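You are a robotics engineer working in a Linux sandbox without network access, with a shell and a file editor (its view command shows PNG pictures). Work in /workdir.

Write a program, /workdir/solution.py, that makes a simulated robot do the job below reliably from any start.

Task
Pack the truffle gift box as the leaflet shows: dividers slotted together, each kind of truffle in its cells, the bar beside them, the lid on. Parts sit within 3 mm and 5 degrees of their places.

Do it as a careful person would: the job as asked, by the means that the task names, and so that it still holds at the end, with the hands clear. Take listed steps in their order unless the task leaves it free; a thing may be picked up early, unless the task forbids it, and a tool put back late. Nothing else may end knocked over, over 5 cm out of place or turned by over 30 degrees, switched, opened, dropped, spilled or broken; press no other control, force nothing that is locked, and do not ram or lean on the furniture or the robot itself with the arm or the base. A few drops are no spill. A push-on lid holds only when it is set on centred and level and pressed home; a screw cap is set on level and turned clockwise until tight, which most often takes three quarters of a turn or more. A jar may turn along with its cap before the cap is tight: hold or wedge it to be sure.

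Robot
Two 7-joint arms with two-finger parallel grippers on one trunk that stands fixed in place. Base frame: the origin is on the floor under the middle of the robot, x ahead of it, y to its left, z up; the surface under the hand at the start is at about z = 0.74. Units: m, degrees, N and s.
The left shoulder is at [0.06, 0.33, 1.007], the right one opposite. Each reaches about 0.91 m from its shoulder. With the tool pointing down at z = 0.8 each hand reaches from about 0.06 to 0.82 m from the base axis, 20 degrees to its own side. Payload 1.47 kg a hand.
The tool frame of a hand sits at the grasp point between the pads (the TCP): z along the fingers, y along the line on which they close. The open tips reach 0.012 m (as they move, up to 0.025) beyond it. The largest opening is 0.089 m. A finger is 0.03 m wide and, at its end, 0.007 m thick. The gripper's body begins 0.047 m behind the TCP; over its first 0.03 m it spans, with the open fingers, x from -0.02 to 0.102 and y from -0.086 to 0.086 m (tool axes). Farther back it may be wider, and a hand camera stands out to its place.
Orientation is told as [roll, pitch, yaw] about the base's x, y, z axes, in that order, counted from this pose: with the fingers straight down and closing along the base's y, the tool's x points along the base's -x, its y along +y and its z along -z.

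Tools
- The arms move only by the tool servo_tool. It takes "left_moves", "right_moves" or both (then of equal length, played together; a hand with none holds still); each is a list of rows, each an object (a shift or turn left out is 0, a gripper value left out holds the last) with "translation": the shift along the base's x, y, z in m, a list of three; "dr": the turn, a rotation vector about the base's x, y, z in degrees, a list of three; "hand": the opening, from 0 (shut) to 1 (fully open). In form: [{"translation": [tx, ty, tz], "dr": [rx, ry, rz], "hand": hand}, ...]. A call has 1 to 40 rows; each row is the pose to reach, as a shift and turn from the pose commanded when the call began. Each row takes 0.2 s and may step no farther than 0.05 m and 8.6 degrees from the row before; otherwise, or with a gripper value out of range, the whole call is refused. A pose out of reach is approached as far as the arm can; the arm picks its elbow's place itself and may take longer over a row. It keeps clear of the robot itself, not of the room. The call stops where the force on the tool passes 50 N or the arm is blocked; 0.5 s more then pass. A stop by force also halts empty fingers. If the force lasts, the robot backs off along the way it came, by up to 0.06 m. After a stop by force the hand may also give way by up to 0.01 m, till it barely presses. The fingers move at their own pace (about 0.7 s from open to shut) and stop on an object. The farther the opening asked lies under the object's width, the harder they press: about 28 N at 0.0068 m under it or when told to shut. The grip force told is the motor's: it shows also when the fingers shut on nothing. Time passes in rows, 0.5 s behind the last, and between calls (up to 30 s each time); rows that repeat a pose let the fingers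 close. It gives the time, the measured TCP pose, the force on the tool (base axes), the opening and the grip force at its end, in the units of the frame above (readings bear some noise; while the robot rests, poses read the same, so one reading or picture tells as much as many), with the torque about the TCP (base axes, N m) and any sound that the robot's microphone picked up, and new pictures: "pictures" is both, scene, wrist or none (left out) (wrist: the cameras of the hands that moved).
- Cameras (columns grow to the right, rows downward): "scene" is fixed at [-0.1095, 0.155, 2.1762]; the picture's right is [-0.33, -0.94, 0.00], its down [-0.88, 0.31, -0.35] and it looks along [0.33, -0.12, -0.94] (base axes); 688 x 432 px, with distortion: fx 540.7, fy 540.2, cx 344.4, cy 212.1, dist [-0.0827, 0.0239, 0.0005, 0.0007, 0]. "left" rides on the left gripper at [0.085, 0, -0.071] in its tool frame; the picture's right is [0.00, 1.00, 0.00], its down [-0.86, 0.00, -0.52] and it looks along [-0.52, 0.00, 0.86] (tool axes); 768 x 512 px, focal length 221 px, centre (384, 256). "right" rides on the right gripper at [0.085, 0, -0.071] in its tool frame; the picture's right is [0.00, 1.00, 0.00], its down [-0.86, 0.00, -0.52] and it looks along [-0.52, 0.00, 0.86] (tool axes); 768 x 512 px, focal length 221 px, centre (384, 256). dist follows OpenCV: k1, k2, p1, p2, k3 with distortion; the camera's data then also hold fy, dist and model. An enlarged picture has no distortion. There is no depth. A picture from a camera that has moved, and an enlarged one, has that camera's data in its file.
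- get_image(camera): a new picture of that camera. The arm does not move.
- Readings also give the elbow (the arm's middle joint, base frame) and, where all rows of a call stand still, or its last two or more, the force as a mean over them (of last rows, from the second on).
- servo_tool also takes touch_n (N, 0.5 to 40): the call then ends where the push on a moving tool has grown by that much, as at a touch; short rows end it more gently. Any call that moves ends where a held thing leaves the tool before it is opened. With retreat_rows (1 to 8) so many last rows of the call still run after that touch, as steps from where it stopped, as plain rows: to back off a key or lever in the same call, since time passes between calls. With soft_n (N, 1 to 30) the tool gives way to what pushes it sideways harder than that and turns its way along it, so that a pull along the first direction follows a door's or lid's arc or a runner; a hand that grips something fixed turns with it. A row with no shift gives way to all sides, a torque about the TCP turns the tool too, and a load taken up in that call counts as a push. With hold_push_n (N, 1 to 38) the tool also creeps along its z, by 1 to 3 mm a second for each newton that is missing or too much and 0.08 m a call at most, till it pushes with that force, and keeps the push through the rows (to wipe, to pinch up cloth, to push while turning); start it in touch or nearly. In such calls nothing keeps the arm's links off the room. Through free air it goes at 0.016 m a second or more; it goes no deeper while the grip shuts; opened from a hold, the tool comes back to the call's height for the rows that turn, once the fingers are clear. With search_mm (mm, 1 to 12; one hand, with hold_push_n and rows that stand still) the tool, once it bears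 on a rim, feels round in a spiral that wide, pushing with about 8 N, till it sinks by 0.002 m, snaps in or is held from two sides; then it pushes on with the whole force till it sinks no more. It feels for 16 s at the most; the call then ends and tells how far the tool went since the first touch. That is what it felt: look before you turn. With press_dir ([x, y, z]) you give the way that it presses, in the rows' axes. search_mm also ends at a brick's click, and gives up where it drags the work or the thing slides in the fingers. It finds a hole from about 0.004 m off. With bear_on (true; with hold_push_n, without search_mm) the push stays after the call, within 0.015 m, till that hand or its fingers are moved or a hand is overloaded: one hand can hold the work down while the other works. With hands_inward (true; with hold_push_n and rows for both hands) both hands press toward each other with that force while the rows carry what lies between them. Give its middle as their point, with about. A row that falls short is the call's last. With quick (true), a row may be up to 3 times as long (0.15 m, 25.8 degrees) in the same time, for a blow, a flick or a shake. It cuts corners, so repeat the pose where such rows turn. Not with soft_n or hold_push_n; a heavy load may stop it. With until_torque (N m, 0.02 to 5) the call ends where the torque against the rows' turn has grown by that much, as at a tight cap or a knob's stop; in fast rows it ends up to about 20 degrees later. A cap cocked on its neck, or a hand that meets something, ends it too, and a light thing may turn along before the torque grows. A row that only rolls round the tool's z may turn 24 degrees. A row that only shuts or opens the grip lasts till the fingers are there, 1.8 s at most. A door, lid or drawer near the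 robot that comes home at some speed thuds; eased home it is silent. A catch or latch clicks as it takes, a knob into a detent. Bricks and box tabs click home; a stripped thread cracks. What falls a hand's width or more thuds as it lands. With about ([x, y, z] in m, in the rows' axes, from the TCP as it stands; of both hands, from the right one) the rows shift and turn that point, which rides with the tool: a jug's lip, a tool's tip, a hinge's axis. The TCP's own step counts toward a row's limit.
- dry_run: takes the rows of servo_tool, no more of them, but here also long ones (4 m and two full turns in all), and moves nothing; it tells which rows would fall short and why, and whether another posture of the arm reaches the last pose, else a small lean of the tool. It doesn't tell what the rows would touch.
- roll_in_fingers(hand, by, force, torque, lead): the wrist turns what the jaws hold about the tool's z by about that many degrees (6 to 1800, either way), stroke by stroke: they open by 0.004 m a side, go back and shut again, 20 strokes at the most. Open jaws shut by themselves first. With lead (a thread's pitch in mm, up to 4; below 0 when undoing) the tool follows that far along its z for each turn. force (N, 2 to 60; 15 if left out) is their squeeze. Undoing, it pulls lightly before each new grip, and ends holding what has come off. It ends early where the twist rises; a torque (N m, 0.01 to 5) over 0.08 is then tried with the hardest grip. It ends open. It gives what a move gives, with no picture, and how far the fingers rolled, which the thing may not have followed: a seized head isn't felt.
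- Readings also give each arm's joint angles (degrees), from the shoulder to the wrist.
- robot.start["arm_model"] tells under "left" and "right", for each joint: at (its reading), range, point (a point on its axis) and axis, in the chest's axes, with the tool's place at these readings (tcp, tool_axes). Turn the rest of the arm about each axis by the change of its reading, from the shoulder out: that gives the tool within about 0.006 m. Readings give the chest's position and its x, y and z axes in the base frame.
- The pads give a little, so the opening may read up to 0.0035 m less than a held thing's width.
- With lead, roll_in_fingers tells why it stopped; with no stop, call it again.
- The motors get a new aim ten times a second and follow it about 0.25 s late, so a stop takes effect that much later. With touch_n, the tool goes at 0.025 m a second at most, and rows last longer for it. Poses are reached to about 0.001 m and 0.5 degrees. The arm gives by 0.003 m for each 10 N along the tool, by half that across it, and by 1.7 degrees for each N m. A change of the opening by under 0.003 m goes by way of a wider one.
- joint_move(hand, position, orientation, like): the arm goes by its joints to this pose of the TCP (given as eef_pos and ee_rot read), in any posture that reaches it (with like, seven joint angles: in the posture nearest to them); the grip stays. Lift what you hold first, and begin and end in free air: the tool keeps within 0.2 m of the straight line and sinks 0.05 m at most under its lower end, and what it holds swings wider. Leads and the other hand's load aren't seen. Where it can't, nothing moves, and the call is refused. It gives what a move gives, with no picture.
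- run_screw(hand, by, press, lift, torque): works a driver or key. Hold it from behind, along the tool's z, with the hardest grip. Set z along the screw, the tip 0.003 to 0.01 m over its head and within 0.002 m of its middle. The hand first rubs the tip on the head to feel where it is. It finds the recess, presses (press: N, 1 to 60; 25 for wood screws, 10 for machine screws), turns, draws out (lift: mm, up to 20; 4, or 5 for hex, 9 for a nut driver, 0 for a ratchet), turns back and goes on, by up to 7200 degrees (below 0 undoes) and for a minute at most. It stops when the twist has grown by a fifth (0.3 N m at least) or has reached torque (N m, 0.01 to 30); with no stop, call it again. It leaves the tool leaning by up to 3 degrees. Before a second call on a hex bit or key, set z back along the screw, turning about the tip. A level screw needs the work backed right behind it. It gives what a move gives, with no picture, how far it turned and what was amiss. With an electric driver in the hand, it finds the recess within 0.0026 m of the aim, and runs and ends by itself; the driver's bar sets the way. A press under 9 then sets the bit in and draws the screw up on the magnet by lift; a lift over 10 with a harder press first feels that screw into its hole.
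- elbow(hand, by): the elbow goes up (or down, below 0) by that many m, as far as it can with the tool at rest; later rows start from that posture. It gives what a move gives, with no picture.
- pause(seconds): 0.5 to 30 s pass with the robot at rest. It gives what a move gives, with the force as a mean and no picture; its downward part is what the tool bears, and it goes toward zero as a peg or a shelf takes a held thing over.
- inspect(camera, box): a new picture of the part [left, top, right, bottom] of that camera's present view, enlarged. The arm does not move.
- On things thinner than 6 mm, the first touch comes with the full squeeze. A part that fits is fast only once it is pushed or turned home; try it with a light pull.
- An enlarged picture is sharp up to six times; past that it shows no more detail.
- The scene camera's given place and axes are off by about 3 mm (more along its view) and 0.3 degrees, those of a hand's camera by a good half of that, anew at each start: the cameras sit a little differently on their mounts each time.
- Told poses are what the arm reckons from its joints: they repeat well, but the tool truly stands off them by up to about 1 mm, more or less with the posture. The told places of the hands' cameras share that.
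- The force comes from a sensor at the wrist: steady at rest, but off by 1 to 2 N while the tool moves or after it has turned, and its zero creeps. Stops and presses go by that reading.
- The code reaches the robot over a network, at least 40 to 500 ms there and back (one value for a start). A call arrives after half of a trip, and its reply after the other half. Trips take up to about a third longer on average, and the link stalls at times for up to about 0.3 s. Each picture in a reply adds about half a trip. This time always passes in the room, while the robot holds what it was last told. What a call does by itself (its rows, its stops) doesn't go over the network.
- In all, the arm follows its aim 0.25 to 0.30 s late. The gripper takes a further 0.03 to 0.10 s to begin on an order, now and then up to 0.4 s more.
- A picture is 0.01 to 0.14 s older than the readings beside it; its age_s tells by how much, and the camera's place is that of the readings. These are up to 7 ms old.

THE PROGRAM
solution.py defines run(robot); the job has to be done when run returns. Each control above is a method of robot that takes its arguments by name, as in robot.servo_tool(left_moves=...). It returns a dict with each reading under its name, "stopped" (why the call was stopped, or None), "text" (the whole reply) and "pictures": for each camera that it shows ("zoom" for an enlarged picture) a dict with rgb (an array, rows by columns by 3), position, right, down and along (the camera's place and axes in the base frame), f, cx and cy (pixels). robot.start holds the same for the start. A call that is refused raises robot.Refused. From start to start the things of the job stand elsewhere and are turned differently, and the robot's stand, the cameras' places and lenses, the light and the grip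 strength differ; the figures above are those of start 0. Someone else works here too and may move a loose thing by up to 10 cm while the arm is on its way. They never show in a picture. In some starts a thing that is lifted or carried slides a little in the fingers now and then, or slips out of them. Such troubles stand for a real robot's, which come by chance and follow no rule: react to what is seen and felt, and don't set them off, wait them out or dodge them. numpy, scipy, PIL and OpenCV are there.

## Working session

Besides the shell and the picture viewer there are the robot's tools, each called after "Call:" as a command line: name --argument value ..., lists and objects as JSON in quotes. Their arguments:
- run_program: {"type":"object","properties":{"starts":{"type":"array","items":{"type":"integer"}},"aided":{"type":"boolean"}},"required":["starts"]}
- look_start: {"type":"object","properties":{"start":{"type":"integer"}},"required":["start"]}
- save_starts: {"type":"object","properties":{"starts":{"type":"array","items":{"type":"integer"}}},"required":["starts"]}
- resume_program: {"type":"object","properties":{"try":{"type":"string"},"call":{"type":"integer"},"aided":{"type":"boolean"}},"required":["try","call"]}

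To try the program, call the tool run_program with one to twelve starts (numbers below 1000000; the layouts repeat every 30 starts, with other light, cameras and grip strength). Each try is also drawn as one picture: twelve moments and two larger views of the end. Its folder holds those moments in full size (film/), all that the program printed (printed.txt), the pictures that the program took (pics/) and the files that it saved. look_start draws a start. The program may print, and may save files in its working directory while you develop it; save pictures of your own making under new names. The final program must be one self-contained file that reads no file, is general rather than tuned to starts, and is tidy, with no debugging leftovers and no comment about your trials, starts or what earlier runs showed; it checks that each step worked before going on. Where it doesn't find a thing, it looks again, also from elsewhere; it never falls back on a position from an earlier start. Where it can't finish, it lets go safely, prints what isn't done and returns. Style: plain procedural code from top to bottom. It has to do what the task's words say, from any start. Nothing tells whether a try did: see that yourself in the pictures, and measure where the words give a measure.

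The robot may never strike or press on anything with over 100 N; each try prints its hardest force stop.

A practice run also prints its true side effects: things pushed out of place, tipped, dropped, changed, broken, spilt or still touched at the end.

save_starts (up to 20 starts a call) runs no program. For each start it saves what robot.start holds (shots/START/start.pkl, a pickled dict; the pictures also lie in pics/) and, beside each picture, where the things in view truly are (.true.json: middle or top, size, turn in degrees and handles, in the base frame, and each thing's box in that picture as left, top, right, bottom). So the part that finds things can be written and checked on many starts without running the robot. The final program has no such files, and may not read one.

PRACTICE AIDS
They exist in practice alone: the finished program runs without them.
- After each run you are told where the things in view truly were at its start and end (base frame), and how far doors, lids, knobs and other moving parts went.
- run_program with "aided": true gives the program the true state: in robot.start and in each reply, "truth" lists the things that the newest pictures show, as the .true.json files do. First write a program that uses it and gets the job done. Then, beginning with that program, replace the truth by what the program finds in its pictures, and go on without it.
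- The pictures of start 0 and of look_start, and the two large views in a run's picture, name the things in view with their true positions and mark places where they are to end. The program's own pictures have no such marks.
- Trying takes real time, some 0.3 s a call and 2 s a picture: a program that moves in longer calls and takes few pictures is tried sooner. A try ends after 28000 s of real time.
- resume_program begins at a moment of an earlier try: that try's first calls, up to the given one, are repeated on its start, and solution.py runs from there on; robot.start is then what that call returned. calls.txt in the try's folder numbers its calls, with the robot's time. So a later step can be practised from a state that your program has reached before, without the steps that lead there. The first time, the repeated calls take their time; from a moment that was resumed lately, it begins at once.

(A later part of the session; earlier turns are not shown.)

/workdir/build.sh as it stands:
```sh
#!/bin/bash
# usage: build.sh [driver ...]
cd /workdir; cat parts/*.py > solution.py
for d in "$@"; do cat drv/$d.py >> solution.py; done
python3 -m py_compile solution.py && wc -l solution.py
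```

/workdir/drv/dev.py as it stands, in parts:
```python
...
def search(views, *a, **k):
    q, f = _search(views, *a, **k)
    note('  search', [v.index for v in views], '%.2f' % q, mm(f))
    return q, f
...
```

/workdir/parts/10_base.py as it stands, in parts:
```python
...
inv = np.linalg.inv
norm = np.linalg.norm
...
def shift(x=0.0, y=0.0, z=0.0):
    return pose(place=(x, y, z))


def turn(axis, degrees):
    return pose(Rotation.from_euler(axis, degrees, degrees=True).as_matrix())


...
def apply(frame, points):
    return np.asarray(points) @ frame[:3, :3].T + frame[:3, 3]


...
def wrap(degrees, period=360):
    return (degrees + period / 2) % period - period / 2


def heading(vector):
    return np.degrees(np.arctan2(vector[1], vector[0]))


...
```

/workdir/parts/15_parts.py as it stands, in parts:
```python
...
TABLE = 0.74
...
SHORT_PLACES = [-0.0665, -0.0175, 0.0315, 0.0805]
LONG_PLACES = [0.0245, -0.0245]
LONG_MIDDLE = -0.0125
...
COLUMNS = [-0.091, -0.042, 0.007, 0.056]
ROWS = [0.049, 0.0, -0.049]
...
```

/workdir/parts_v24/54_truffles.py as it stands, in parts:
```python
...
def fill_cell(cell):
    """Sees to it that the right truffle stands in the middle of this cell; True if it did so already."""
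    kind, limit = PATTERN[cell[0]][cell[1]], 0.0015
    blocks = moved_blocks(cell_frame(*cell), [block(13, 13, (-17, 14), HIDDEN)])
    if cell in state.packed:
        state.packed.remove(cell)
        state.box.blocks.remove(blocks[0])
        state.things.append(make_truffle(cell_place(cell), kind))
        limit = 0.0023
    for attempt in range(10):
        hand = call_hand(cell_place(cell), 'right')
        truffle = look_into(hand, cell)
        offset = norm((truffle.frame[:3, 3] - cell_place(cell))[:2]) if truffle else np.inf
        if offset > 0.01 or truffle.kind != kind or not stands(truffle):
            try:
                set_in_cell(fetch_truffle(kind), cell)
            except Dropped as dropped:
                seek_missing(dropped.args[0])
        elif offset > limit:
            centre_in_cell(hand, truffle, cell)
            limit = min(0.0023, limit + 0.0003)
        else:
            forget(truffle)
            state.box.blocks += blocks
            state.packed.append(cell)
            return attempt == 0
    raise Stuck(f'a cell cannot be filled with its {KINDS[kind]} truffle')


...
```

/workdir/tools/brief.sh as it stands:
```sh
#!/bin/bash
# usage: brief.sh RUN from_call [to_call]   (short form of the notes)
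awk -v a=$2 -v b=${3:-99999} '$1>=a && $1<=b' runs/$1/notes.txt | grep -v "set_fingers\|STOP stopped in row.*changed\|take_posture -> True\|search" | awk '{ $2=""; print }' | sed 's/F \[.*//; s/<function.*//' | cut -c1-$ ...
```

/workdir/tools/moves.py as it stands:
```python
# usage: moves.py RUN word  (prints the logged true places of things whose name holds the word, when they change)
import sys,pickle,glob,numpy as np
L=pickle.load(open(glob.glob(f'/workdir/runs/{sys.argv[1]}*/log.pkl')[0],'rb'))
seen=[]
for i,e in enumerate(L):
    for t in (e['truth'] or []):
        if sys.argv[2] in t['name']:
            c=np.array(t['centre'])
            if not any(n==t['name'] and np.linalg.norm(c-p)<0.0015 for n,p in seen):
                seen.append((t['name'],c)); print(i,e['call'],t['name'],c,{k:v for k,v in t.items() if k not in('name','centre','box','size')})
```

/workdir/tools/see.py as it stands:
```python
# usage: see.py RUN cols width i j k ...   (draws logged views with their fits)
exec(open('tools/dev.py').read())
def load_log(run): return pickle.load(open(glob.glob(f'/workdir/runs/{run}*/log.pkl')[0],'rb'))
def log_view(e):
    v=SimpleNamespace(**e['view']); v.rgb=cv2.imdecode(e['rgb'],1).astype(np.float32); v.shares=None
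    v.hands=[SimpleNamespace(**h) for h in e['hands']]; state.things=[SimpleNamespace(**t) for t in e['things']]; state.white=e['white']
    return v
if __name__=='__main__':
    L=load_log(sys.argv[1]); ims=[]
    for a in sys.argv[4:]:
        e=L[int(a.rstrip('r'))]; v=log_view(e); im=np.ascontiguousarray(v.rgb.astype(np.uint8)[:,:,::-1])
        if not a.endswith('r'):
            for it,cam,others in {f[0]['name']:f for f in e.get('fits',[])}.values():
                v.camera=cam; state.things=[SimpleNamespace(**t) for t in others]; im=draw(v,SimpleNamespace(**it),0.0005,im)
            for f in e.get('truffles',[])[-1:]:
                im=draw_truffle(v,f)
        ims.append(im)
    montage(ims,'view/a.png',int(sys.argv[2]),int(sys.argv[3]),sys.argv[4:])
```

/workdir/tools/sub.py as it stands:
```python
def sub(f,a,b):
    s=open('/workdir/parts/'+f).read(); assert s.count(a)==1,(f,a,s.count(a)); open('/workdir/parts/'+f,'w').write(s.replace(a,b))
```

```bash
cd /workdir && grep look_into runs/032_start47/notes.txt | tail -14 | awk '{$2="";print}'; python3 tools/moves.py 032_start49 "gift box" | cut -c1-70; python3 tools/moves.py 031_start42 "gift box" | cut -c1-70;  python3 tools/moves.py 031_start33 "gift box" | cut -c1-70; grep -h "> fit_div\|> pack_\|> close_lid" runs/032_start49/notes.txt runs/031_start42/notes.txt runs/031_start33/notes.txt | cut -c1-30; python3 tools/moves.py 032_start47 "truffle" | cut -c1-75 | tail -14
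```

```text
712  look_into right (2, 1) raspberry [ 2.2 0.5 -0.1] tilt 0
723  look_into right (2, 1) raspberry [ 0.2 0.4 -0.1] tilt 0
726  look_into right (0, 0) cocoa [-1.6 0.5 -0.1] tilt 0
729  look_into right (1, 1) cocoa [-0.3 -0.2 -0.1] tilt 0
732  look_into right (2, 2) cocoa [-1.7 1. -0.2] tilt 0
735  look_into right (0, 1) coconut [0.7 1.2 0. ] tilt 0
738  look_into right (1, 2) coconut [-0.7 -0.7 -0. ] tilt 0
741  look_into right (2, 3) coconut [-1.3 -0.3 0. ] tilt 0
744  look_into right (0, 2) pistachio [0.7 0. 0.1] tilt 0
747  look_into right (1, 3) pistachio [-0.2 -1.5 0.1] tilt 0
750  look_into right (2, 0) pistachio [-0.4 -0.7 -0. ] tilt 0
753  look_into right (0, 3) raspberry [ 0.6 -0.1 0.1] tilt 0
756  look_into right (1, 0) raspberry [ 0. -1.2 0.1] tilt 0
759  look_into right (2, 1) raspberry [ 0.2 0.3 -0.1] tilt 0
0 7 gift box [0.546 0.081 0.753] {'yaw': 180.0, 'tilt': 0, 'foot_top_z
37 136 gift box [0.549 0.081 0.753] {'yaw': 179.0, 'tilt': 0, 'foot_to
62 210 gift box [0.552 0.079 0.753] {'yaw': 179.0, 'tilt': 0, 'foot_to
170 692 gift box [0.554 0.078 0.753] {'yaw': 179.0, 'tilt': 0, 'foot_t
0 7 gift box [0.511 0.044 0.753] {'yaw': -86.0, 'tilt': 0, 'foot_top_z
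35 122 gift box [0.513 0.043 0.753] {'yaw': -86.0, 'tilt': 0, 'foot_to
57 191 gift box [0.514 0.041 0.753] {'yaw': -85.0, 'tilt': 0, 'foot_to
170 672 gift box [0.517 0.041 0.753] {'yaw': -85.0, 'tilt': 0, 'foot_t
0 7 gift box [0.401 0.095 0.753] {'yaw': 3.0, 'tilt': 0, 'foot_top_z':
30 110 gift box [0.401 0.093 0.753] {'yaw': 3.0, 'tilt': 0, 'foot_top_
60 201 gift box [0.402 0.091 0.753] {'yaw': 3.0, 'tilt': 0, 'foot_top_
77 252 gift box [0.404 0.09  0.753] {'yaw': 4.0, 'tilt': 0, 'foot_top_
  56   81.7 > fit_dividers ran
 137  198.1 > fit_dividers ran
 230  317.5 > pack_truffles
 627  881.6 > pack_bar
 662  940.0 > close_lid
  56   90.4 > fit_dividers ran
 192  276.5 > fit_dividers ran
 229  342.0 > pack_truffles
 612  926.9 > pack_bar
 642  967.8 > close_lid
  59  113.5 > fit_dividers ran
 253  393.2 > fit_dividers ran
 290  465.7 > pack_truffles
 728 1167.0 > pack_bar
 758 1214.8 > close_lid
79 339 cocoa truffle [0.361 0.004 0.802] {'yaw': -9.0, 'tilt': 0, 'foot_top
80 346 cocoa truffle [0.363 0.004 0.761] {'yaw': -9.0, 'tilt': 0, 'foot_top
85 366 coconut truffle [0.449 0.071 0.803] {'yaw': -143.0, 'tilt': 0, 'foot
86 373 coconut truffle [0.45  0.071 0.761] {'yaw': -145.0, 'tilt': 0, 'foot
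91 396 coconut truffle [0.411 0.014 0.803] {'yaw': -45.0, 'tilt': 0, 'foot_
92 403 coconut truffle [0.411 0.014 0.761] {'yaw': -45.0, 'tilt': 0, 'foot_
97 423 coconut truffle [ 0.372 -0.042  0.802] {'yaw': -116.0, 'tilt': 1, 'f
98 430 coconut truffle [ 0.373 -0.043  0.761] {'yaw': -117.0, 'tilt': 0, 'f
103 450 pistachio truffle [0.458 0.025 0.802] {'yaw': -61.0, 'tilt': 0, 'fo
104 457 pistachio truffle [0.459 0.023 0.761] {'yaw': -61.0, 'tilt': 0, 'fo
109 477 pistachio truffle [ 0.421 -0.033  0.8  ] {'yaw': -7.0, 'tilt': 3, '
110 484 pistachio truffle [ 0.42  -0.033  0.761] {'yaw': -6.0, 'tilt': 0, '
118 529 pistachio truffle [0.341 0.099 0.805] {'yaw': -42.0, 'tilt': 0, 'fo
119 536 pistachio truffle [0.342 0.1   0.761] {'yaw': -40.0, 'tilt': 0, 'fo
```

```bash
cd /workdir && cat > /tmp/d.py <<'E'
exec(open('tools/see.py').read().split("if __name__")[0])
import re
R=[];first=[];nc=[]
for run in sorted(r for p in ('031','032') for r in glob.glob(f'runs/{p}*')):
    L=load_log(run[5:]); 
    N=open(run+'/notes.txt').read()
    end=int(re.search(r'(\d+) +[\d.]+ > pack_bar',N).group(1))
    T=[e['truth'] for e in L if e['truth'] and e['call']<=end][-1]
    box=[t for t in T if t['name']=='gift box'][0]
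    P=np.array([t['centre'][:2] for t in T if 'divider' in t['name'] or t is box])
    F0=shift(*box['centre'][:2],TABLE)@turn('z',box['yaw'])
    Q=apply(inv(F0),np.c_[P,np.full(len(P),TABLE)])[:,:2]
    M=np.array([(0,0)]+[(x,0) for x in SHORT_PLACES]+[(LONG_MIDDLE,y) for y in LONG_PLACES])
    M=M[[norm(M-q,axis=1).argmin() for q in Q]]
    # yaw from my own box fit (finer), offset from the true box and dividers
    mine=[f[0]['frame'] for e in L if e['call']<=end for f in e.get('fits',[]) if f[0]['name']=='box'][-12:]
    yaw=box['yaw']+np.median([wrap(heading(f[:3,0])-box['yaw']) for f in mine])
    F=shift(*(P-M@turn('z',yaw)[:2,:2].T).mean(0),TABLE)@turn('z',yaw)
    seen={}
    for m in re.finditer(r'look_into \w+ \((\d), (\d)\) \w+ \[(.*)\]',N): seen[int(m[1]),int(m[2])]=np.array(m[3].split(),float)[:2]
    nc.append(N.count('> centre_in_cell'))
    for t in T:
        if 'truffle' in t['name']:
            p=apply(inv(F),t['centre'])[:2]; c=min(seen,key=lambda c:norm(p-[COLUMNS[c[1]],ROWS[c[0]]]))
            R.append([*(1000*(p-[COLUMNS[c[1]],ROWS[c[0]]])),*seen[c]])
R=np.array(R); e=R[:,2:]-R[:,:2]
print(len(R),'true rms',R[:,:2].std(0),'mean',R[:,:2].mean(0),'err mean',e.mean(0),'rms',e.std(0),'max',np.sort(norm(e,axis=1))[-5:],'true max',np.sort(norm(R[:,:2],axis=1))[-8:].round(1),'seen max',np.sort(norm(R[:,2:],axis=1))[-8:].round(1))
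print(nc)
E
python3 /tmp/d.py
```

```text
144 true rms [0.7098 0.5673] mean [-0.1466 -0.0325] err mean [ 0.0709 -0.0043] rms [0.465  0.5366] max [1.3836 1.4173 1.5424 1.5679 1.5793] true max [1.6 1.7 1.7 1.9 1.9 1.9 2.  2.1] seen max [1.5 1.6 1.6 1.6 1.6 1.7 1.7 2. ]
[2, 2, 1, 1, 5, 4, 1, 1, 2, 1, 3, 2, 2, 5, 4, 0]
```

```bash
cd /workdir && python3 - <<'E'
exec(open('tools/sub.py').read())
sub('54_truffles.py',"        limit = 0.0023\n","        limit = 0.002\n")
sub('54_truffles.py',"limit = min(0.0023, limit + 0.0003)","limit = min(0.0023, limit + 0.0002)")
E
./build.sh dev; rm -rf parts_v25; cp -r parts parts_v25; df -h /workdir | tail -1
```

```text
2001 solution.py
/dev/vda        252G  7.3G   74G   9% /
```

Call:
run_program --starts '[50,51,53,54,55,57,58,59,32,56]' --aided true

```text
start 50: the program ran to its end; ended at 1044 s after 729 calls; force stops 0; side effects: none; picture: runs/033_start50/film.png
truly, at the start (base frame, m): gift box middle [0.529, 0.106, 0.753], turned -90.0 degrees; short card divider middle [0.642, 0.44, 0.755], turned -105.0 degrees; short card divider middle [0.674, 0.431, 0.755], turned -105.0 degrees; short card divider middle [0.705, 0.422, 0.755], turned -105.0 degrees; short card divider middle [0.737, 0.414, 0.755], turned -105.0 degrees; long card divider middle [0.769, 0.404, 0.755], turned -105.0 degrees; long card divider middle [0.801, 0.395, 0.755], turned -105.0 degrees; cocoa truffle middle [0.378, -0.134, 0.756], turned 2.0 degrees; cocoa truffle middle [0.49, -0.138, 0.762], turned 129.0 degrees; cocoa truffle middle [0.57, -0.108, 0.762], turned 129.0 degrees; coconut truffle middle [0.371, -0.217, 0.756], turned -156.0 degrees; coconut truffle middle [0.511, -0.201, 0.762], turned -88.0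 degrees; coconut truffle middle [0.569, -0.169, 0.762], turned 158.0 degrees; pistachio truffle middle [0.449, -0.267, 0.762], turned -88.0 degrees; pistachio truffle middle [0.513, -0.265, 0.762], turned -88.0 degrees; pistachio truffle middle [0.577, -0.263, 0.762], turned -88.0 degrees
truly, at the end (base frame, m): gift box middle [0.532, 0.104, 0.753], turned -92.0 degrees; short card divider middle [0.536, 0.17, 0.755], turned 177.0 degrees; short card divider middle [0.534, 0.121, 0.755], turned 178.0 degrees; short card divider middle [0.531, 0.072, 0.755], turned 178.0 degrees; short card divider middle [0.529, 0.023, 0.755], turned 178.0 degrees; long card divider middle [0.558, 0.114, 0.755], turned -93.0 degrees; long card divider middle [0.509, 0.117, 0.755], turned -93.0 degrees; cocoa truffle middle [0.483, 0.098, 0.761], turned 40.0 degrees; cocoa truffle middle [0.587, 0.191, 0.761], turned 162.0 degrees; cocoa truffle middle [0.534, 0.146, 0.761], turned 174.0 degrees; coconut truffle middle [0.481, 0.049, 0.761], turned -127.0 degrees; coconut truffle middle [0.583, 0.143, 0.761], turned -57.0 degrees; coconut truffle middle [0.533, 0.097, 0.761], turned -158.0 degrees; pistachio truffle middle [0.488, 0.196, 0.761], turned -144.0 degrees; pistachio truffle middle [0.582, 0.094, 0.761], turned -58.0 degrees; pistachio truffle middle [0.53, 0.047, 0.761], turned -57.0 degrees
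The divider slipped out of the fingers.
The box is packed and closed.

start 51: the program ran to its end; ended at 1047 s after 706 calls; force stops 1, the hardest at 50 N; side effects: none; picture: runs/033_start51/film.png
truly, at the start (base frame, m): gift box middle [0.554, 0.043, 0.753], turned -82.0 degrees; short card divider middle [0.691, 0.337, 0.755], turned -75.0 degrees; short card divider middle [0.723, 0.346, 0.755], turned -75.0 degrees; short card divider middle [0.755, 0.354, 0.755], turned -75.0 degrees; short card divider middle [0.786, 0.363, 0.755], turned -75.0 degrees; long card divider middle [0.819, 0.371, 0.755], turned -75.0 degrees; long card divider middle [0.85, 0.379, 0.755], turned -75.0 degrees; cocoa truffle middle [0.48, -0.151, 0.762], turned 48.0 degrees; cocoa truffle middle [0.554, -0.188, 0.762], turned 105.0 degrees; cocoa truffle middle [0.605, -0.175, 0.762], turned -90.0 degrees; coconut truffle middle [0.444, -0.235, 0.762], turned 92.0 degrees; coconut truffle middle [0.541, -0.239, 0.762], turned -90.0 degrees; coconut truffle middle [0.654, -0.244, 0.759], turned 10.0 degrees; pistachio truffle middle [0.469, -0.324, 0.762], turned 96.0 degrees; pistachio truffle middle [0.524, -0.352, 0.762], turned -46.0 degrees; pistachio truffle middle [0.606, -0.303, 0.762], turned -90.0 degrees
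truly, at the end (base frame, m): gift box middle [0.547, 0.07, 0.753], turned -79.0 degrees; short card divider middle [0.533, 0.135, 0.755], turned -169.0 degrees; short card divider middle [0.543, 0.086, 0.755], turned -169.0 degrees; short card divider middle [0.553, 0.038, 0.755], turned -169.0 degrees; short card divider middle [0.562, -0.01, 0.755], turned -169.0 degrees; long card divider middle [0.568, 0.086, 0.755], turned -79.0 degrees; long card divider middle [0.52, 0.076, 0.755], turned -79.0 degrees; cocoa truffle middle [0.5, 0.052, 0.761], turned 84.0 degrees; cocoa truffle middle [0.578, 0.168, 0.761], turned 141.0 degrees; cocoa truffle middle [0.539, 0.11, 0.761], turned -39.0 degrees; coconut truffle middle [0.549, 0.062, 0.761], turned 125.0 degrees; coconut truffle middle [0.584, 0.127, 0.761], turned -46.0 degrees; coconut truffle middle [0.511, 0.005, 0.761], turned 85.0 degrees; pistachio truffle middle [0.559, 0.013, 0.761], turned 115.0 degrees; pistachio truffle middle [0.589, 0.067, 0.761], turned -31.0 degrees; pistachio truffle middle [0.482, 0.148, 0.761], turned -69.0 degrees
The box is packed and closed.

start 53: the program ran to its end; ended at 856 s after 488 calls; force stops 0; side effects: none; picture: runs/033_start53/film.png
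truly, at the start (base frame, m): gift box middle [0.398, 0.123, 0.753], turned -87.0 degrees; short card divider middle [0.495, 0.47, 0.755], turned -88.0 degrees; short card divider middle [0.528, 0.472, 0.755], turned -88.0 degrees; short card divider middle [0.561, 0.473, 0.755], turned -88.0 degrees; short card divider middle [0.594, 0.474, 0.755], turned -88.0 degrees; long card divider middle [0.627, 0.475, 0.755], turned -88.0 degrees; long card divider middle [0.66, 0.477, 0.755], turned -88.0 degrees; cocoa truffle middle [0.35, -0.078, 0.762], turned -91.0 degrees; cocoa truffle middle [0.414, -0.063, 0.762], turned 113.0 degrees; cocoa truffle middle [0.496, -0.068, 0.762], turned 65.0 degrees; coconut truffle middle [0.278, -0.078, 0.756], turned 106.0 degrees; coconut truffle middle [0.412, -0.143, 0.762], turned -91.0 degrees; coconut truffle middle [0.535, -0.164, 0.756], turned 123.0 degrees; pistachio truffle middle [0.355, -0.244, 0.762], turned -90.0 degrees; pistachio truffle middle [0.411, -0.207, 0.762], turned -91.0 degrees; pistachio truffle middle [0.49, -0.237, 0.762], turned -18.0 degrees
truly, at the end (base frame, m): gift box middle [0.401, 0.122, 0.753], turned -87.0 degrees; short card divider middle [0.399, 0.189, 0.755], turned -177.0 degrees; short card divider middle [0.401, 0.14, 0.755], turned -177.0 degrees; short card divider middle [0.404, 0.091, 0.755], turned -177.0 degrees; short card divider middle [0.406, 0.042, 0.755], turned -177.0 degrees; long card divider middle [0.426, 0.135, 0.755], turned -87.0 degrees; long card divider middle [0.377, 0.133, 0.755], turned -87.0 degrees; cocoa truffle middle [0.446, 0.214, 0.761], turned 17.0 degrees; cocoa truffle middle [0.399, 0.164, 0.761], turned 140.0 degrees; cocoa truffle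 middle [0.352, 0.113, 0.761], turned 98.0 degrees; coconut truffle middle [0.278, -0.078, 0.756], turned 106.0 degrees; coconut truffle middle [0.45, 0.166, 0.761], turned -62.0 degrees; coconut truffle middle [0.403, 0.115, 0.761], turned -165.0 degrees; pistachio truffle middle [0.355, -0.244, 0.762], turned -90.0 degrees; pistachio truffle middle [0.411, -0.207, 0.762], turned -91.0 degrees; pistachio truffle middle [0.49, -0.237, 0.762], turned -18.0 degrees
The divider slipped out of the fingers.
Stopped: a coconut truffle cannot be got at. Not done: the truffles, the bar, the lid

start 54: the program ran to its end; ended at 939 s after 647 calls; force stops 0; side effects: none; picture: runs/033_start54/film.png
truly, at the start (base frame, m): gift box middle [0.468, 0.068, 0.753], turned -83.0 degrees; short card divider middle [0.585, 0.418, 0.755], turned -96.0 degrees; short card divider middle [0.618, 0.415, 0.755], turned -96.0 degrees; short card divider middle [0.651, 0.411, 0.755], turned -96.0 degrees; short card divider middle [0.684, 0.407, 0.755], turned -96.0 degrees; long card divider middle [0.716, 0.403, 0.755], turned -96.0 degrees; long card divider middle [0.749, 0.399, 0.755], turned -96.0 degrees; cocoa truffle middle [0.386, -0.113, 0.762], turned 171.0 degrees; cocoa truffle middle [0.495, -0.14, 0.762], turned -2.0 degrees; cocoa truffle middle [0.55, -0.126, 0.762], turned 117.0 degrees; coconut truffle middle [0.426, -0.201, 0.762], turned -46.0 degrees; coconut truffle middle [0.494, -0.195, 0.762], turned -62.0 degrees; coconut truffle middle [0.585, -0.198, 0.759], turned 137.0 degrees; pistachio truffle middle [0.383, -0.268, 0.762], turned 74.0 degrees; pistachio truffle middle [0.468, -0.259, 0.762], turned -94.0 degrees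; pistachio truffle middle [0.547, -0.275, 0.762], turned -46.0 degrees
truly, at the end (base frame, m): gift box middle [0.471, 0.067, 0.753], turned -82.0 degrees; short card divider middle [0.462, 0.133, 0.755], turned -173.0 degrees; short card divider middle [0.469, 0.084, 0.755], turned -173.0 degrees; short card divider middle [0.475, 0.035, 0.755], turned -173.0 degrees; short card divider middle [0.482, -0.013, 0.755], turned -173.0 degrees; long card divider middle [0.494, 0.081, 0.755], turned -82.0 degrees; long card divider middle [0.445, 0.076, 0.755], turned -82.0 degrees; cocoa truffle middle [0.423, 0.054, 0.761], turned -157.0 degrees; cocoa truffle middle [0.508, 0.164, 0.761], turned 105.0 degrees; cocoa truffle middle [0.465, 0.109, 0.761], turned 164.0 degrees; coconut truffle middle [0.514, 0.115, 0.761], turned -15.0 degrees; coconut truffle middle [0.472, 0.06, 0.761], turned -36.0 degrees; coconut truffle middle [0.429, 0.005, 0.761], turned -128.0 degrees; pistachio truffle middle [0.411, 0.151, 0.761], turned 104.0 degrees; pistachio truffle middle [0.52, 0.066, 0.761], turned -67.0 degrees; pistachio truffle middle [0.478, 0.012, 0.761], turned -14.0 degrees
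The box is packed and closed.

start 55: the program ran to its end; ended at 1445 s after 855 calls; force stops 0; side effects: none; picture: runs/033_start55/film.png
truly, at the start (base frame, m): gift box middle [0.422, 0.025, 0.753], turned 104.0 degrees; short card divider middle [0.491, 0.376, 0.755], turned -99.0 degrees; short card divider middle [0.523, 0.371, 0.755], turned -99.0 degrees; short card divider middle [0.556, 0.366, 0.755], turned -99.0 degrees; short card divider middle [0.589, 0.36, 0.755], turned -99.0 degrees; long card divider middle [0.621, 0.354, 0.755], turned -99.0 degrees; long card divider middle [0.654, 0.349, 0.755], turned -99.0 degrees; cocoa truffle middle [0.275, -0.12, 0.756], turned 138.0 degrees; cocoa truffle middle [0.371, -0.18, 0.762], turned -113.0 degrees; cocoa truffle middle [0.469, -0.189, 0.762], turned -90.0 degrees; coconut truffle middle [0.283, -0.228, 0.756], turned 93.0 degrees; coconut truffle middle [0.368, -0.251, 0.762], turned -66.0 degrees; coconut truffle middle [0.517, -0.249, 0.759], turned 140.0 degrees; pistachio truffle middle [0.277, -0.313, 0.756], turned -100.0 degrees; pistachio truffle middle [0.405, -0.317, 0.762], turned -90.0 degrees; pistachio truffle middle [0.455, -0.269, 0.762], turned -162.0 degrees
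truly, at the end (base frame, m): gift box middle [0.424, 0.022, 0.753], turned 106.0 degrees; short card divider middle [0.443, -0.042, 0.755], turned -164.0 degrees; short card divider middle [0.429, 0.005, 0.755], turned -164.0 degrees; short card divider middle [0.416, 0.052, 0.755], turned -164.0 degrees; short card divider middle [0.402, 0.099, 0.755], turned -164.0 degrees; long card divider middle [0.404, 0.003, 0.755], turned 106.0 degrees; long card divider middle [0.451, 0.017, 0.755], turned 106.0 degrees; cocoa truffle middle [0.436, -0.019, 0.761], turned -149.0 degrees; cocoa truffle middle [0.402, -0.078, 0.761], turned -85.0 degrees; cocoa truffle middle [0.469, 0.042, 0.761], turned -72.0 degrees; coconut truffle middle [0.422, 0.028, 0.761], turned 91.0 degrees; coconut truffle middle [0.388, -0.033, 0.761], turned -33.0 degrees; coconut truffle middle [0.455, 0.09, 0.761], turned 178.0 degrees; pistachio truffle middle [0.495, -0.052, 0.761], turned -119.0 degrees; pistachio truffle middle [0.375, 0.014, 0.761], turned -60.0 degrees; pistachio truffle middle [0.409, 0.075, 0.761], turned -132.0 degrees
The divider slipped out of the fingers.
The divider slipped out of the fingers.
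The box is packed and closed.

start 57: the program ran to its end; ended at 908 s after 649 calls; force stops 0; side effects: none; picture: runs/033_start57/film.png
truly, at the start (base frame, m): gift box middle [0.487, 0.124, 0.753], turned -83.0 degrees; short card divider middle [0.637, 0.51, 0.755], turned -105.0 degrees; short card divider middle [0.669, 0.501, 0.755], turned -105.0 degrees; short card divider middle [0.701, 0.493, 0.755], turned -105.0 degrees; short card divider middle [0.733, 0.485, 0.755], turned -105.0 degrees; long card divider middle [0.764, 0.476, 0.755], turned -105.0 degrees; long card divider middle [0.796, 0.467, 0.755], turned -105.0 degrees; cocoa truffle middle [0.443, -0.082, 0.762], turned -138.0 degrees; cocoa truffle middle [0.519, -0.091, 0.762], turned -90.0 degrees; cocoa truffle middle [0.591, -0.055, 0.762], turned 129.0 degrees; coconut truffle middle [0.456, -0.156, 0.762], turned -90.0 degrees; coconut truffle middle [0.52, -0.155, 0.762], turned -90.0 degrees; coconut truffle middle [0.581, -0.115, 0.762], turned -85.0 degrees; pistachio truffle middle [0.383, -0.226, 0.756], turned 95.0 degrees; pistachio truffle middle [0.532, -0.227, 0.762], turned 26.0 degrees; pistachio truffle middle [0.584, -0.219, 0.762], turned -90.0 degrees
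truly, at the end (base frame, m): gift box middle [0.49, 0.123, 0.753], turned -83.0 degrees; short card divider middle [0.483, 0.189, 0.755], turned -173.0 degrees; short card divider middle [0.489, 0.14, 0.755], turned -173.0 degrees; short card divider middle [0.494, 0.091, 0.755], turned -173.0 degrees; short card divider middle [0.5, 0.043, 0.755], turned -173.0 degrees; long card divider middle [0.514, 0.138, 0.755], turned -84.0 degrees; long card divider middle [0.465, 0.132, 0.755], turned -83.0 degrees; cocoa truffle middle [0.486, 0.164, 0.761], turned -107.0 degrees; cocoa truffle middle [0.529, 0.219, 0.761], turned -63.0 degrees; cocoa truffle middle [0.443, 0.11, 0.761], turned 172.0 degrees; coconut truffle middle [0.491, 0.116, 0.761], turned -62.0 degrees; coconut truffle middle [0.535, 0.17, 0.761], turned -62.0 degrees; coconut truffle middle [0.448, 0.062, 0.761], turned -56.0 degrees; pistachio truffle middle [0.431, 0.207, 0.761], turned 125.0 degrees; pistachio truffle middle [0.54, 0.121, 0.761], turned 51.0 degrees; pistachio truffle middle [0.497, 0.067, 0.761], turned -62.0 degrees
The box is packed and closed.

start 58: the program ran to its end; ended at 1009 s after 685 calls; force stops 0; side effects: none; picture: runs/033_start58/film.png
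truly, at the start (base frame, m): gift box middle [0.452, 0.053, 0.753], turned -99.0 degrees; short card divider middle [0.578, 0.392, 0.755], turned -80.0 degrees; short card divider middle [0.61, 0.398, 0.755], turned -80.0 degrees; short card divider middle [0.643, 0.404, 0.755], turned -80.0 degrees; short card divider middle [0.675, 0.409, 0.755], turned -80.0 degrees; long card divider middle [0.708, 0.414, 0.755], turned -80.0 degrees; long card divider middle [0.74, 0.42, 0.755], turned -80.0 degrees; cocoa truffle middle [0.356, -0.121, 0.762], turned -88.0 degrees; cocoa truffle middle [0.447, -0.147, 0.762], turned -89.0 degrees; cocoa truffle middle [0.544, -0.15, 0.762], turned -143.0 degrees; coconut truffle middle [0.339, -0.219, 0.76], turned 7.0 degrees; coconut truffle middle [0.449, -0.211, 0.762], turned -89.0 degrees; coconut truffle middle [0.513, -0.21, 0.762], turned -89.0 degrees; pistachio truffle middle [0.386, -0.276, 0.762], turned -89.0 degrees; pistachio truffle middle [0.44, -0.322, 0.762], turned -75.0 degrees; pistachio truffle middle [0.524, -0.274, 0.762], turned 126.0 degrees
truly, at the end (base frame, m): gift box middle [0.453, 0.053, 0.753], turned -100.0 degrees; short card divider middle [0.464, 0.119, 0.755], turned 170.0 degrees; short card divider middle [0.456, 0.071, 0.755], turned 170.0 degrees; short card divider middle [0.448, 0.023, 0.755], turned 170.0 degrees; short card divider middle [0.44, -0.026, 0.755], turned 170.0 degrees; long card divider middle [0.48, 0.062, 0.755], turned -100.0 degrees; long card divider middle [0.431, 0.07, 0.755], turned -100.0 degrees; cocoa truffle middle [0.461, 0.095, 0.761], turned -84.0 degrees; cocoa truffle middle [0.516, 0.135, 0.761], turned -86.0 degrees; cocoa truffle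 middle [0.404, 0.056, 0.761], turned -145.0 degrees; coconut truffle middle [0.452, 0.047, 0.761], turned 6.0 degrees; coconut truffle middle [0.508, 0.088, 0.761], turned -85.0 degrees; coconut truffle middle [0.396, 0.007, 0.761], turned -55.0 degrees; pistachio truffle middle [0.5, 0.039, 0.761], turned -75.0 degrees; pistachio truffle middle [0.444, -0.001, 0.761], turned -56.0 degrees; pistachio truffle middle [0.421, 0.151, 0.761], turned 141.0 degrees
The box is packed and closed.

start 59: the program ran to its end; ended at 1142 s after 712 calls; force stops 0; side effects: none; picture: runs/033_start59/film.png
truly, at the start (base frame, m): gift box middle [0.443, 0.083, 0.753], turned -109.0 degrees; short card divider middle [0.593, 0.391, 0.755], turned -83.0 degrees; short card divider middle [0.626, 0.395, 0.755], turned -83.0 degrees; short card divider middle [0.659, 0.399, 0.755], turned -83.0 degrees; short card divider middle [0.691, 0.403, 0.755], turned -83.0 degrees; long card divider middle [0.724, 0.406, 0.755], turned -83.0 degrees; long card divider middle [0.757, 0.41, 0.755], turned -83.0 degrees; cocoa truffle middle [0.348, -0.109, 0.762], turned -99.0 degrees; cocoa truffle middle [0.449, -0.078, 0.756], turned -53.0 degrees; cocoa truffle middle [0.508, -0.119, 0.762], turned -63.0 degrees; coconut truffle middle [0.328, -0.197, 0.759], turned -114.0 degrees; coconut truffle middle [0.44, -0.2, 0.762], turned -91.0 degrees; coconut truffle middle [0.504, -0.201, 0.762], turned -91.0 degrees; pistachio truffle middle [0.389, -0.23, 0.762], turned -166.0 degrees; pistachio truffle middle [0.439, -0.264, 0.762], turned -91.0 degrees; pistachio truffle middle [0.6, -0.262, 0.756], turned 122.0 degrees
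truly, at the end (base frame, m): gift box middle [0.444, 0.083, 0.753], turned -109.0 degrees; short card divider middle [0.467, 0.146, 0.755], turned -19.0 degrees; short card divider middle [0.451, 0.099, 0.755], turned 161.0 degrees; short card divider middle [0.435, 0.053, 0.755], turned 161.0 degrees; short card divider middle [0.418, 0.007, 0.755], turned 161.0 degrees; long card divider middle [0.472, 0.086, 0.755], turned -110.0 degrees; long card divider middle [0.426, 0.102, 0.755], turned -109.0 degrees; cocoa truffle middle [0.396, 0.092, 0.761], turned -96.0 degrees; cocoa truffle middle [0.458, 0.123, 0.761], turned -97.0 degrees; cocoa truffle middle [0.52, 0.153, 0.761], turned -65.0 degrees; coconut truffle middle [0.381, 0.046, 0.761], turned -123.0 degrees; coconut truffle middle [0.505, 0.107, 0.761], turned -95.0 degrees; coconut truffle middle [0.443, 0.077, 0.761], turned -95.0 degrees; pistachio truffle middle [0.426, 0.03, 0.761], turned -164.0 degrees; pistachio truffle middle [0.488, 0.061, 0.761], turned -95.0 degrees; pistachio truffle middle [0.428, 0.185, 0.761], turned -152.0 degrees
The box is packed and closed.

start 32: the program ran to its end; ended at 1011 s after 640 calls; force stops 0; side effects: none; picture: runs/033_start32/film.png
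truly, at the start (base frame, m): gift box middle [0.489, 0.024, 0.753], turned -84.0 degrees; short card divider middle [0.606, 0.364, 0.755], turned -86.0 degrees; short card divider middle [0.639, 0.366, 0.755], turned -86.0 degrees; short card divider middle [0.672, 0.369, 0.755], turned -86.0 degrees; short card divider middle [0.705, 0.371, 0.755], turned -86.0 degrees; long card divider middle [0.738, 0.373, 0.755], turned -86.0 degrees; long card divider middle [0.771, 0.375, 0.755], turned -86.0 degrees; cocoa truffle middle [0.376, -0.222, 0.756], turned 86.0 degrees; cocoa truffle middle [0.505, -0.189, 0.762], turned -90.0 degrees; cocoa truffle middle [0.561, -0.129, 0.756], turned -23.0 degrees; coconut truffle middle [0.441, -0.253, 0.762], turned -90.0 degrees; coconut truffle middle [0.505, -0.253, 0.762], turned -90.0 degrees; coconut truffle middle [0.569, -0.253, 0.762], turned -90.0 degrees; pistachio truffle middle [0.41, -0.329, 0.762], turned -27.0 degrees; pistachio truffle middle [0.505, -0.317, 0.762], turned -90.0 degrees; pistachio truffle middle [0.661, -0.283, 0.756], turned -59.0 degrees
truly, at the end (base frame, m): gift box middle [0.491, 0.021, 0.753], turned -84.0 degrees; short card divider middle [0.484, 0.087, 0.755], turned -174.0 degrees; short card divider middle [0.489, 0.039, 0.755], turned -174.0 degrees; short card divider middle [0.494, -0.01, 0.755], turned -174.0 degrees; short card divider middle [0.499, -0.059, 0.755], turned -174.0 degrees; long card divider middle [0.514, 0.036, 0.755], turned -84.0 degrees; long card divider middle [0.465, 0.031, 0.755], turned -84.0 degrees; cocoa truffle middle [0.443, 0.009, 0.761], turned 103.0 degrees; cocoa truffle middle [0.53, 0.116, 0.761], turned -71.0 degrees; cocoa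 truffle middle [0.486, 0.063, 0.761], turned -61.0 degrees; coconut truffle middle [0.491, 0.015, 0.761], turned -72.0 degrees; coconut truffle middle [0.535, 0.068, 0.761], turned -71.0 degrees; coconut truffle middle [0.448, -0.04, 0.761], turned -71.0 degrees; pistachio truffle middle [0.496, -0.035, 0.761], turned -9.0 degrees; pistachio truffle middle [0.54, 0.019, 0.761], turned -72.0 degrees; pistachio truffle middle [0.433, 0.107, 0.761], turned -39.0 degrees
The box is packed and closed.

start 56: the program ran to its end; ended at 1010 s after 718 calls; force stops 0; side effects: none; picture: runs/033_start56/film.png
truly, at the start (base frame, m): gift box middle [0.476, 0.082, 0.753], turned -86.0 degrees; short card divider middle [0.567, 0.448, 0.755], turned -107.0 degrees; short card divider middle [0.599, 0.438, 0.755], turned -107.0 degrees; short card divider middle [0.63, 0.428, 0.755], turned -107.0 degrees; short card divider middle [0.662, 0.419, 0.755], turned -107.0 degrees; long card divider middle [0.693, 0.408, 0.755], turned -107.0 degrees; long card divider middle [0.725, 0.398, 0.755], turned -107.0 degrees; cocoa truffle middle [0.41, -0.127, 0.762], turned -93.0 degrees; cocoa truffle middle [0.469, -0.122, 0.762], turned 57.0 degrees; cocoa truffle middle [0.536, -0.114, 0.762], turned 10.0 degrees; coconut truffle middle [0.328, -0.175, 0.756], turned -83.0 degrees; coconut truffle middle [0.466, -0.209, 0.762], turned 89.0 degrees; coconut truffle middle [0.535, -0.197, 0.762], turned -93.0 degrees; pistachio truffle middle [0.324, -0.232, 0.756], turned -135.0 degrees; pistachio truffle middle [0.457, -0.264, 0.762], turned 164.0 degrees; pistachio truffle middle [0.548, -0.257, 0.762], turned -89.0 degrees
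truly, at the end (base frame, m): gift box middle [0.478, 0.082, 0.753], turned -86.0 degrees; short card divider middle [0.474, 0.148, 0.755], turned -176.0 degrees; short card divider middle [0.478, 0.099, 0.755], turned -176.0 degrees; short card divider middle [0.481, 0.05, 0.755], turned -176.0 degrees; short card divider middle [0.485, 0.001, 0.755], turned -176.0 degrees; long card divider middle [0.503, 0.095, 0.755], turned -86.0 degrees; long card divider middle [0.454, 0.092, 0.755], turned -86.0 degrees; cocoa truffle middle [0.476, 0.123, 0.761], turned -77.0 degrees; cocoa truffle middle [0.52, 0.176, 0.761], turned 73.0 degrees; cocoa truffle middle [0.43, 0.07, 0.761], turned 22.0 degrees; coconut truffle middle [0.433, 0.021, 0.761], turned -70.0 degrees; coconut truffle middle [0.524, 0.126, 0.761], turned 106.0 degrees; coconut truffle middle [0.479, 0.074, 0.761], turned -77.0 degrees; pistachio truffle middle [0.423, 0.169, 0.761], turned -39.0 degrees; pistachio truffle middle [0.527, 0.079, 0.761], turned 177.0 degrees; pistachio truffle middle [0.482, 0.026, 0.761], turned -71.0 degrees
The box is packed and closed.
```

```bash
cd /workdir && grep "!!" runs/033_start51/notes.txt | cut -c1-170; python3 tools/moves.py 033_start51 "gift box" | cut -c1-70; n=$(grep "> pack_bar" runs/033_start51/notes.txt | awk '{print $1}'); tools/brief.sh 033_start51 $n | cut -c1-120 | head -50; echo; tail -32 runs/033_start53/notes.txt | cut -c1-200
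```

```text
  97  146.3 !!   SHORT left (-0.9 -0.6 -4.1 | -0.2 -0.1 0.2) ["left joints allow a turn about the tool's z of: [60.0, -350.0]"]
  99  149.5 !!   SHORT left (0.8 -0.0 4.5 | 0.1 0.0 0.2) ["left joints allow a turn about the tool's z of: [60.0, -350.0]"]
 115  175.2 !!   SHORT left (-0.7 -0.9 -4.6 | 0.1 -0.2 -0.3) ["left joints allow a turn about the tool's z of: [60.0, -340.0]"]
 117  178.4 !!   SHORT left (0.8 1.0 4.2 | -0.2 0.4 -0.3) ["left joints allow a turn about the tool's z of: [60.0, -340.0]"]
 133  203.5 !!   SHORT left (-0.3 -1.4 -4.1 | 0.0 -0.1 0.2) ["left joints allow a turn about the tool's z of: [60.0, -340.0]"]
 151  231.2 !!   SHORT left (-0.2 -0.5 -4.4 | 0.1 0.1 0.1) ["left joints allow a turn about the tool's z of: [150.0, -260.0]"]
 153  234.4 !!   SHORT left (0.1 1.1 4.0 | 0.1 0.2 0.1) ["left joints allow a turn about the tool's z of: [150.0, -260.0]"]
 169  264.7 !!   SHORT left (-0.6 1.1 -4.7 | -0.3 -0.3 0.1) ["left joints allow a turn about the tool's z of: [340.0, -90.0]"]
 171  267.9 !!   SHORT left (0.6 -1.1 4.5 | -0.2 0.2 0.1) ["left joints allow a turn about the tool's z of: [340.0, -80.0]"]
 479  702.0 !!   STOP stopped in row 2 (right hand): the held thing left the tool;
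 584  854.9 !! > look_again bar right
 598  870.5 !!   SHORT right (7.5 6.1 -26.2 | -3.0 5.7 -1.8) ["right joints allow a turn about the tool's z of: [240.0, -130.0]"]
 600  870.5 !!   STOP stopped in row 7 (right hand): the force on the tool passed 
 602  874.7 !!   SHORT right (-1.0 -1.5 3.7 | 0.2 -0.9 0.4) ["right joints allow a turn about the tool's z of: [240.0, -130.0]", 'stops so far: 1, the hardest at 50 N']
 613  887.2 !!   SHORT right (0.8 4.8 -11.3 | -1.1 3.2 -1.4) ["right joints allow a turn about the tool's z of: [240.0, -130.0]", 'stops so far: 1, the hardest at 50 N']
 615  893.2 !!   SHORT right (0.7 4.1 11.2 | 0.9 -3.2 1.3) ["right joints allow a turn about the tool's z of: [60.0, -310.0]", 'stops so far: 1, the hardest at 50 N']
 629  912.1 !! > look_again box right
 666  972.3 !! > look_again lid left
0 7 gift box [0.554 0.043 0.753] {'yaw': -82.0, 'tilt': 0, 'foot_top_z
32 118 gift box [0.556 0.042 0.753] {'yaw': -82.0, 'tilt': 0, 'foot_to
144 605 gift box [0.552 0.053 0.753] {'yaw': -80.0, 'tilt': 0, 'foot_t
149 628 gift box [0.546 0.07  0.753] {'yaw': -79.0, 'tilt': 0, 'foot_t
578  fit box [137] 0.87 (-0.0 -1.0 -0.3 | -0.2 -0.2 0.1)
578  truffle [137] raspberry 0.71 [502.5 76.5 762.8] [-0.1 0.3 0. ] tilt 4
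578  truffle [137] raspberry 0.71 [502.5 76.5 762.8] [ 0. -0.1 0. ] tilt 0
578  look_into right (2, 1) raspberry [-0.3 -0.1 0. ] tilt 0
578  > pack_bar
578  > put_in right bar 
578  > locate bar right
584  fit bar [138, 139] 0.05 (-1.4 -6.8 0.5 | -0.0 0.0 -2.8)
584  !! > look_again bar right
590  fit bar [140, 141] 0.80 (1.7 1.2 -0.6 | -0.2 0.0 0.4)
596  fit bar [142, 143] 0.83 (0.2 0.3 0.6 | -0.0 -0.0 0.0)
598  !! SHORT right (7.5 6.1 -26.2 | -3.0 5.7 -1.8) ["right joints allow a turn about the tool's z of: [240.0, -130.0]"]
600  !! STOP stopped in row 7 (right hand): the force on the tool passed
602  !! SHORT right (-1.0 -1.5 3.7 | 0.2 -0.9 0.4) ["right joints allow a turn about the tool's z of: [240.0, -130.0]", 
604  approach -> (-15.0 0.0 44.8 | 180.0 -0.0 0.0)
605  fit bar [144] 0.09 (59.0 0.8 -0.2 | 0.3 -0.0 7.8)
605  > locate bar right
611  fit bar [145, 146] 0.76 (-6.4 -5.9 -0.4 | 0.0 -0.1 -3.1)
613  !! SHORT right (0.8 4.8 -11.3 | -1.1 3.2 -1.4) ["right joints allow a turn about the tool's z of: [240.0, -130.0]",
615  !! SHORT right (0.7 4.1 11.2 | 0.9 -3.2 1.3) ["right joints allow a turn about the tool's z of: [60.0, -310.0]", 's
617  approach -> (-15.0 0.0 44.8 | 180.0 -0.0 0.0)
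618  fit bar [147] 0.95 (-2.2 0.0 -0.0 | 0.2 0.1 0.1)
620  lower -> 0.0000 
621  grasp -> True
629  fit box [149, 150] 0.45 (2.2 -4.5 -1.3 | -0.2 0.4 3.7)
629  !! > look_again box right
635  fit box [151, 152] 0.82 (-0.3 -0.2 0.4 | -0.1 -0.0 1.5)
644  fit box [154, 155] 0.77 (1.0 0.3 0.2 | 0.2 0.2 -0.1)
644  fit bar [154, 155] 0.83 (0.5 -0.4 1.4 | 2.1 -0.2 -0.0)
644  fit bar [154] 0.87 (0.0 -0.0 -0.0 | -0.0 -0.0 0.0)
648  fit box [156, 157] 0.77 (-0.2 0.1 -0.1 | -0.0 0.0 0.0)
648  fit bar [156, 157] 0.87 (0.1 -0.2 -0.0 | -1.4 0.1 0.0)
648  fit bar [156] 0.92 (0.0 -0.0 0.0 | -0.0 -0.0 0.0)
650  lower -> -0.0002 
655  fit box [158] 0.88 (-0.2 -0.6 0.6 | -0.0 -0.2 0.1)
658  fit box [159] 0.82 (0.2 0.2 0.0 | 0.0 0.1 -0.0)
658  right way [0.7978 0.4 0.4 0.7973] (566.8 -30.2 750.1 | 0.4 -0.2 11.5)
658  fit bar [158, 159] 0.95 (0.9 1.3 -0.0 | -0.0 0.0 0.0)
658  is_home -> True
658  > close_lid
658  > put_in left lid 
660  > locate lid left
666  fit lid [160, 161] 0.07 (2.9 9.5 0.2 | -0.2 0.0 -1.2)
666  !! > look_again lid left
672  fit lid [162, 163] 0.90 (0.3 0.4 0.3 | -0.1 0.1 1.3)
678  fit lid [164, 165] 0.92 (-0.3 -0.7 0.1 | -0.0 -0.0 -0.0)
683  approach -> (0.0 0.0 66.0 | 0.0 180.0 0.0)
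684  fit lid [166] 0.81 (0.4 0.5 -0.1 | 0.1 -0.1 0.0)
686  lower -> -0.0001 
687  grasp -> True

 440  782.0   truffle [104, 102, 103] coconut 0.55 [ 404.4 -147.4  762.4] [0.1 0.1 0. ] tilt 7
 442  787.7     lower -> 0.0001 F [0.  0.1 0.1] w 0.0405 0.0
 443  789.2     set_fingers -> 0.0312 F [-0.1  0.1  0.2] w 0.0312 7.7
 444  790.7     set_fingers -> 0.0312 F [0.  0.2 0.2] w 0.0312 18.9
 445  792.6 > set_in_cell right (1,2)
 448  796.3   fit box [105] 0.83 (-0.5 -0.5 0.5 | 0.0 0.1 -0.1)
 450  801.2     lower -> -0.0002 F [ 0.  -0.1 -0.2] w 0.0312 18.1
 451  802.9     set_fingers -> 0.0352 F [ 0.   0.  -0.1] w 0.0352 0.0
 455  807.1   fit box [106] 0.82 (0.1 0.4 -0.4 | -0.0 -0.1 0.0)
 455  807.1   truffle [106] coconut 0.66 [400.7 114.5 762. ] [-1.9 -0.1  0. ] tilt 5
 455  807.1   truffle [106] coconut 0.66 [400.7 114.5 762. ] [0.1 0.  0. ] tilt 0
 455  807.1     look_into right (1, 2) coconut [ 0.  -1.8  0. ] tilt 0
 455  807.1 > centre_in_cell right truffle (1,2)
 458  812.7   fit box [107] 0.70 (0.8 0.4 -0.4 | 0.1 0.3 0.0)
 460  817.4     lower -> 0.0002 F [-0.1  0.1  0.1] w 0.0392 0.0
 461  818.9     set_fingers -> 0.0288 F [-0.2  0.4  2.5] w 0.0288 6.6
 462  820.2     set_fingers -> 0.0323 F [0.1 0.1 0.1] w 0.0323 0.0
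 466  826.4   fit box [108] 0.80 (-0.6 -0.1 0.2 | -0.0 -0.3 -0.0)
 466  826.4   truffle [108] coconut 0.66 [403.  114.7 761.8] [0.2 0.2 0. ] tilt 5
 466  826.4   truffle [108] coconut 0.66 [403.1 114.7 761.8] [ 0.1 -0.   0. ] tilt 0
 466  826.4     look_into right (1, 2) coconut [-0.2  0.2  0. ] tilt 0
 466  826.4 > fill_cell (2,3)
 469  830.3   fit box [109] 0.76 (0.0 -1.0 0.3 | 0.1 -0.1 -0.0)
 469  830.3   truffle [109] cocoa -0.68 [337.8  66.2 762.4] [-17.5   3.3   0.1] tilt 154
 469  830.3     look_into right (2, 3) None
 475  837.3   truffle [110, 111] coconut 0.28 [220.  -29.6 774.1] [-35.   -9.6  14.1] tilt 16
 477  841.5     approach -> (0.0 0.0 25.9 | 4.6 -179.9 -0.0)
 478  841.5   truffle [112] coconut 0.32 [201.6 -19.8 773.7] [-18.4   9.8  -0.3] tilt 50
 484  847.5   truffle [113, 114] coconut 0.45 [203.2 -15.5 767.1] [-16.8  14.1  -7. ] tilt 23
 484  847.5     approach -> None
 484  847.5 > withdraw left j [34, -34, -39, 114, -21, 94, 88]
 486  850.8 > withdraw right j [2, 7, 53, 132, -8, 44, -107]
```

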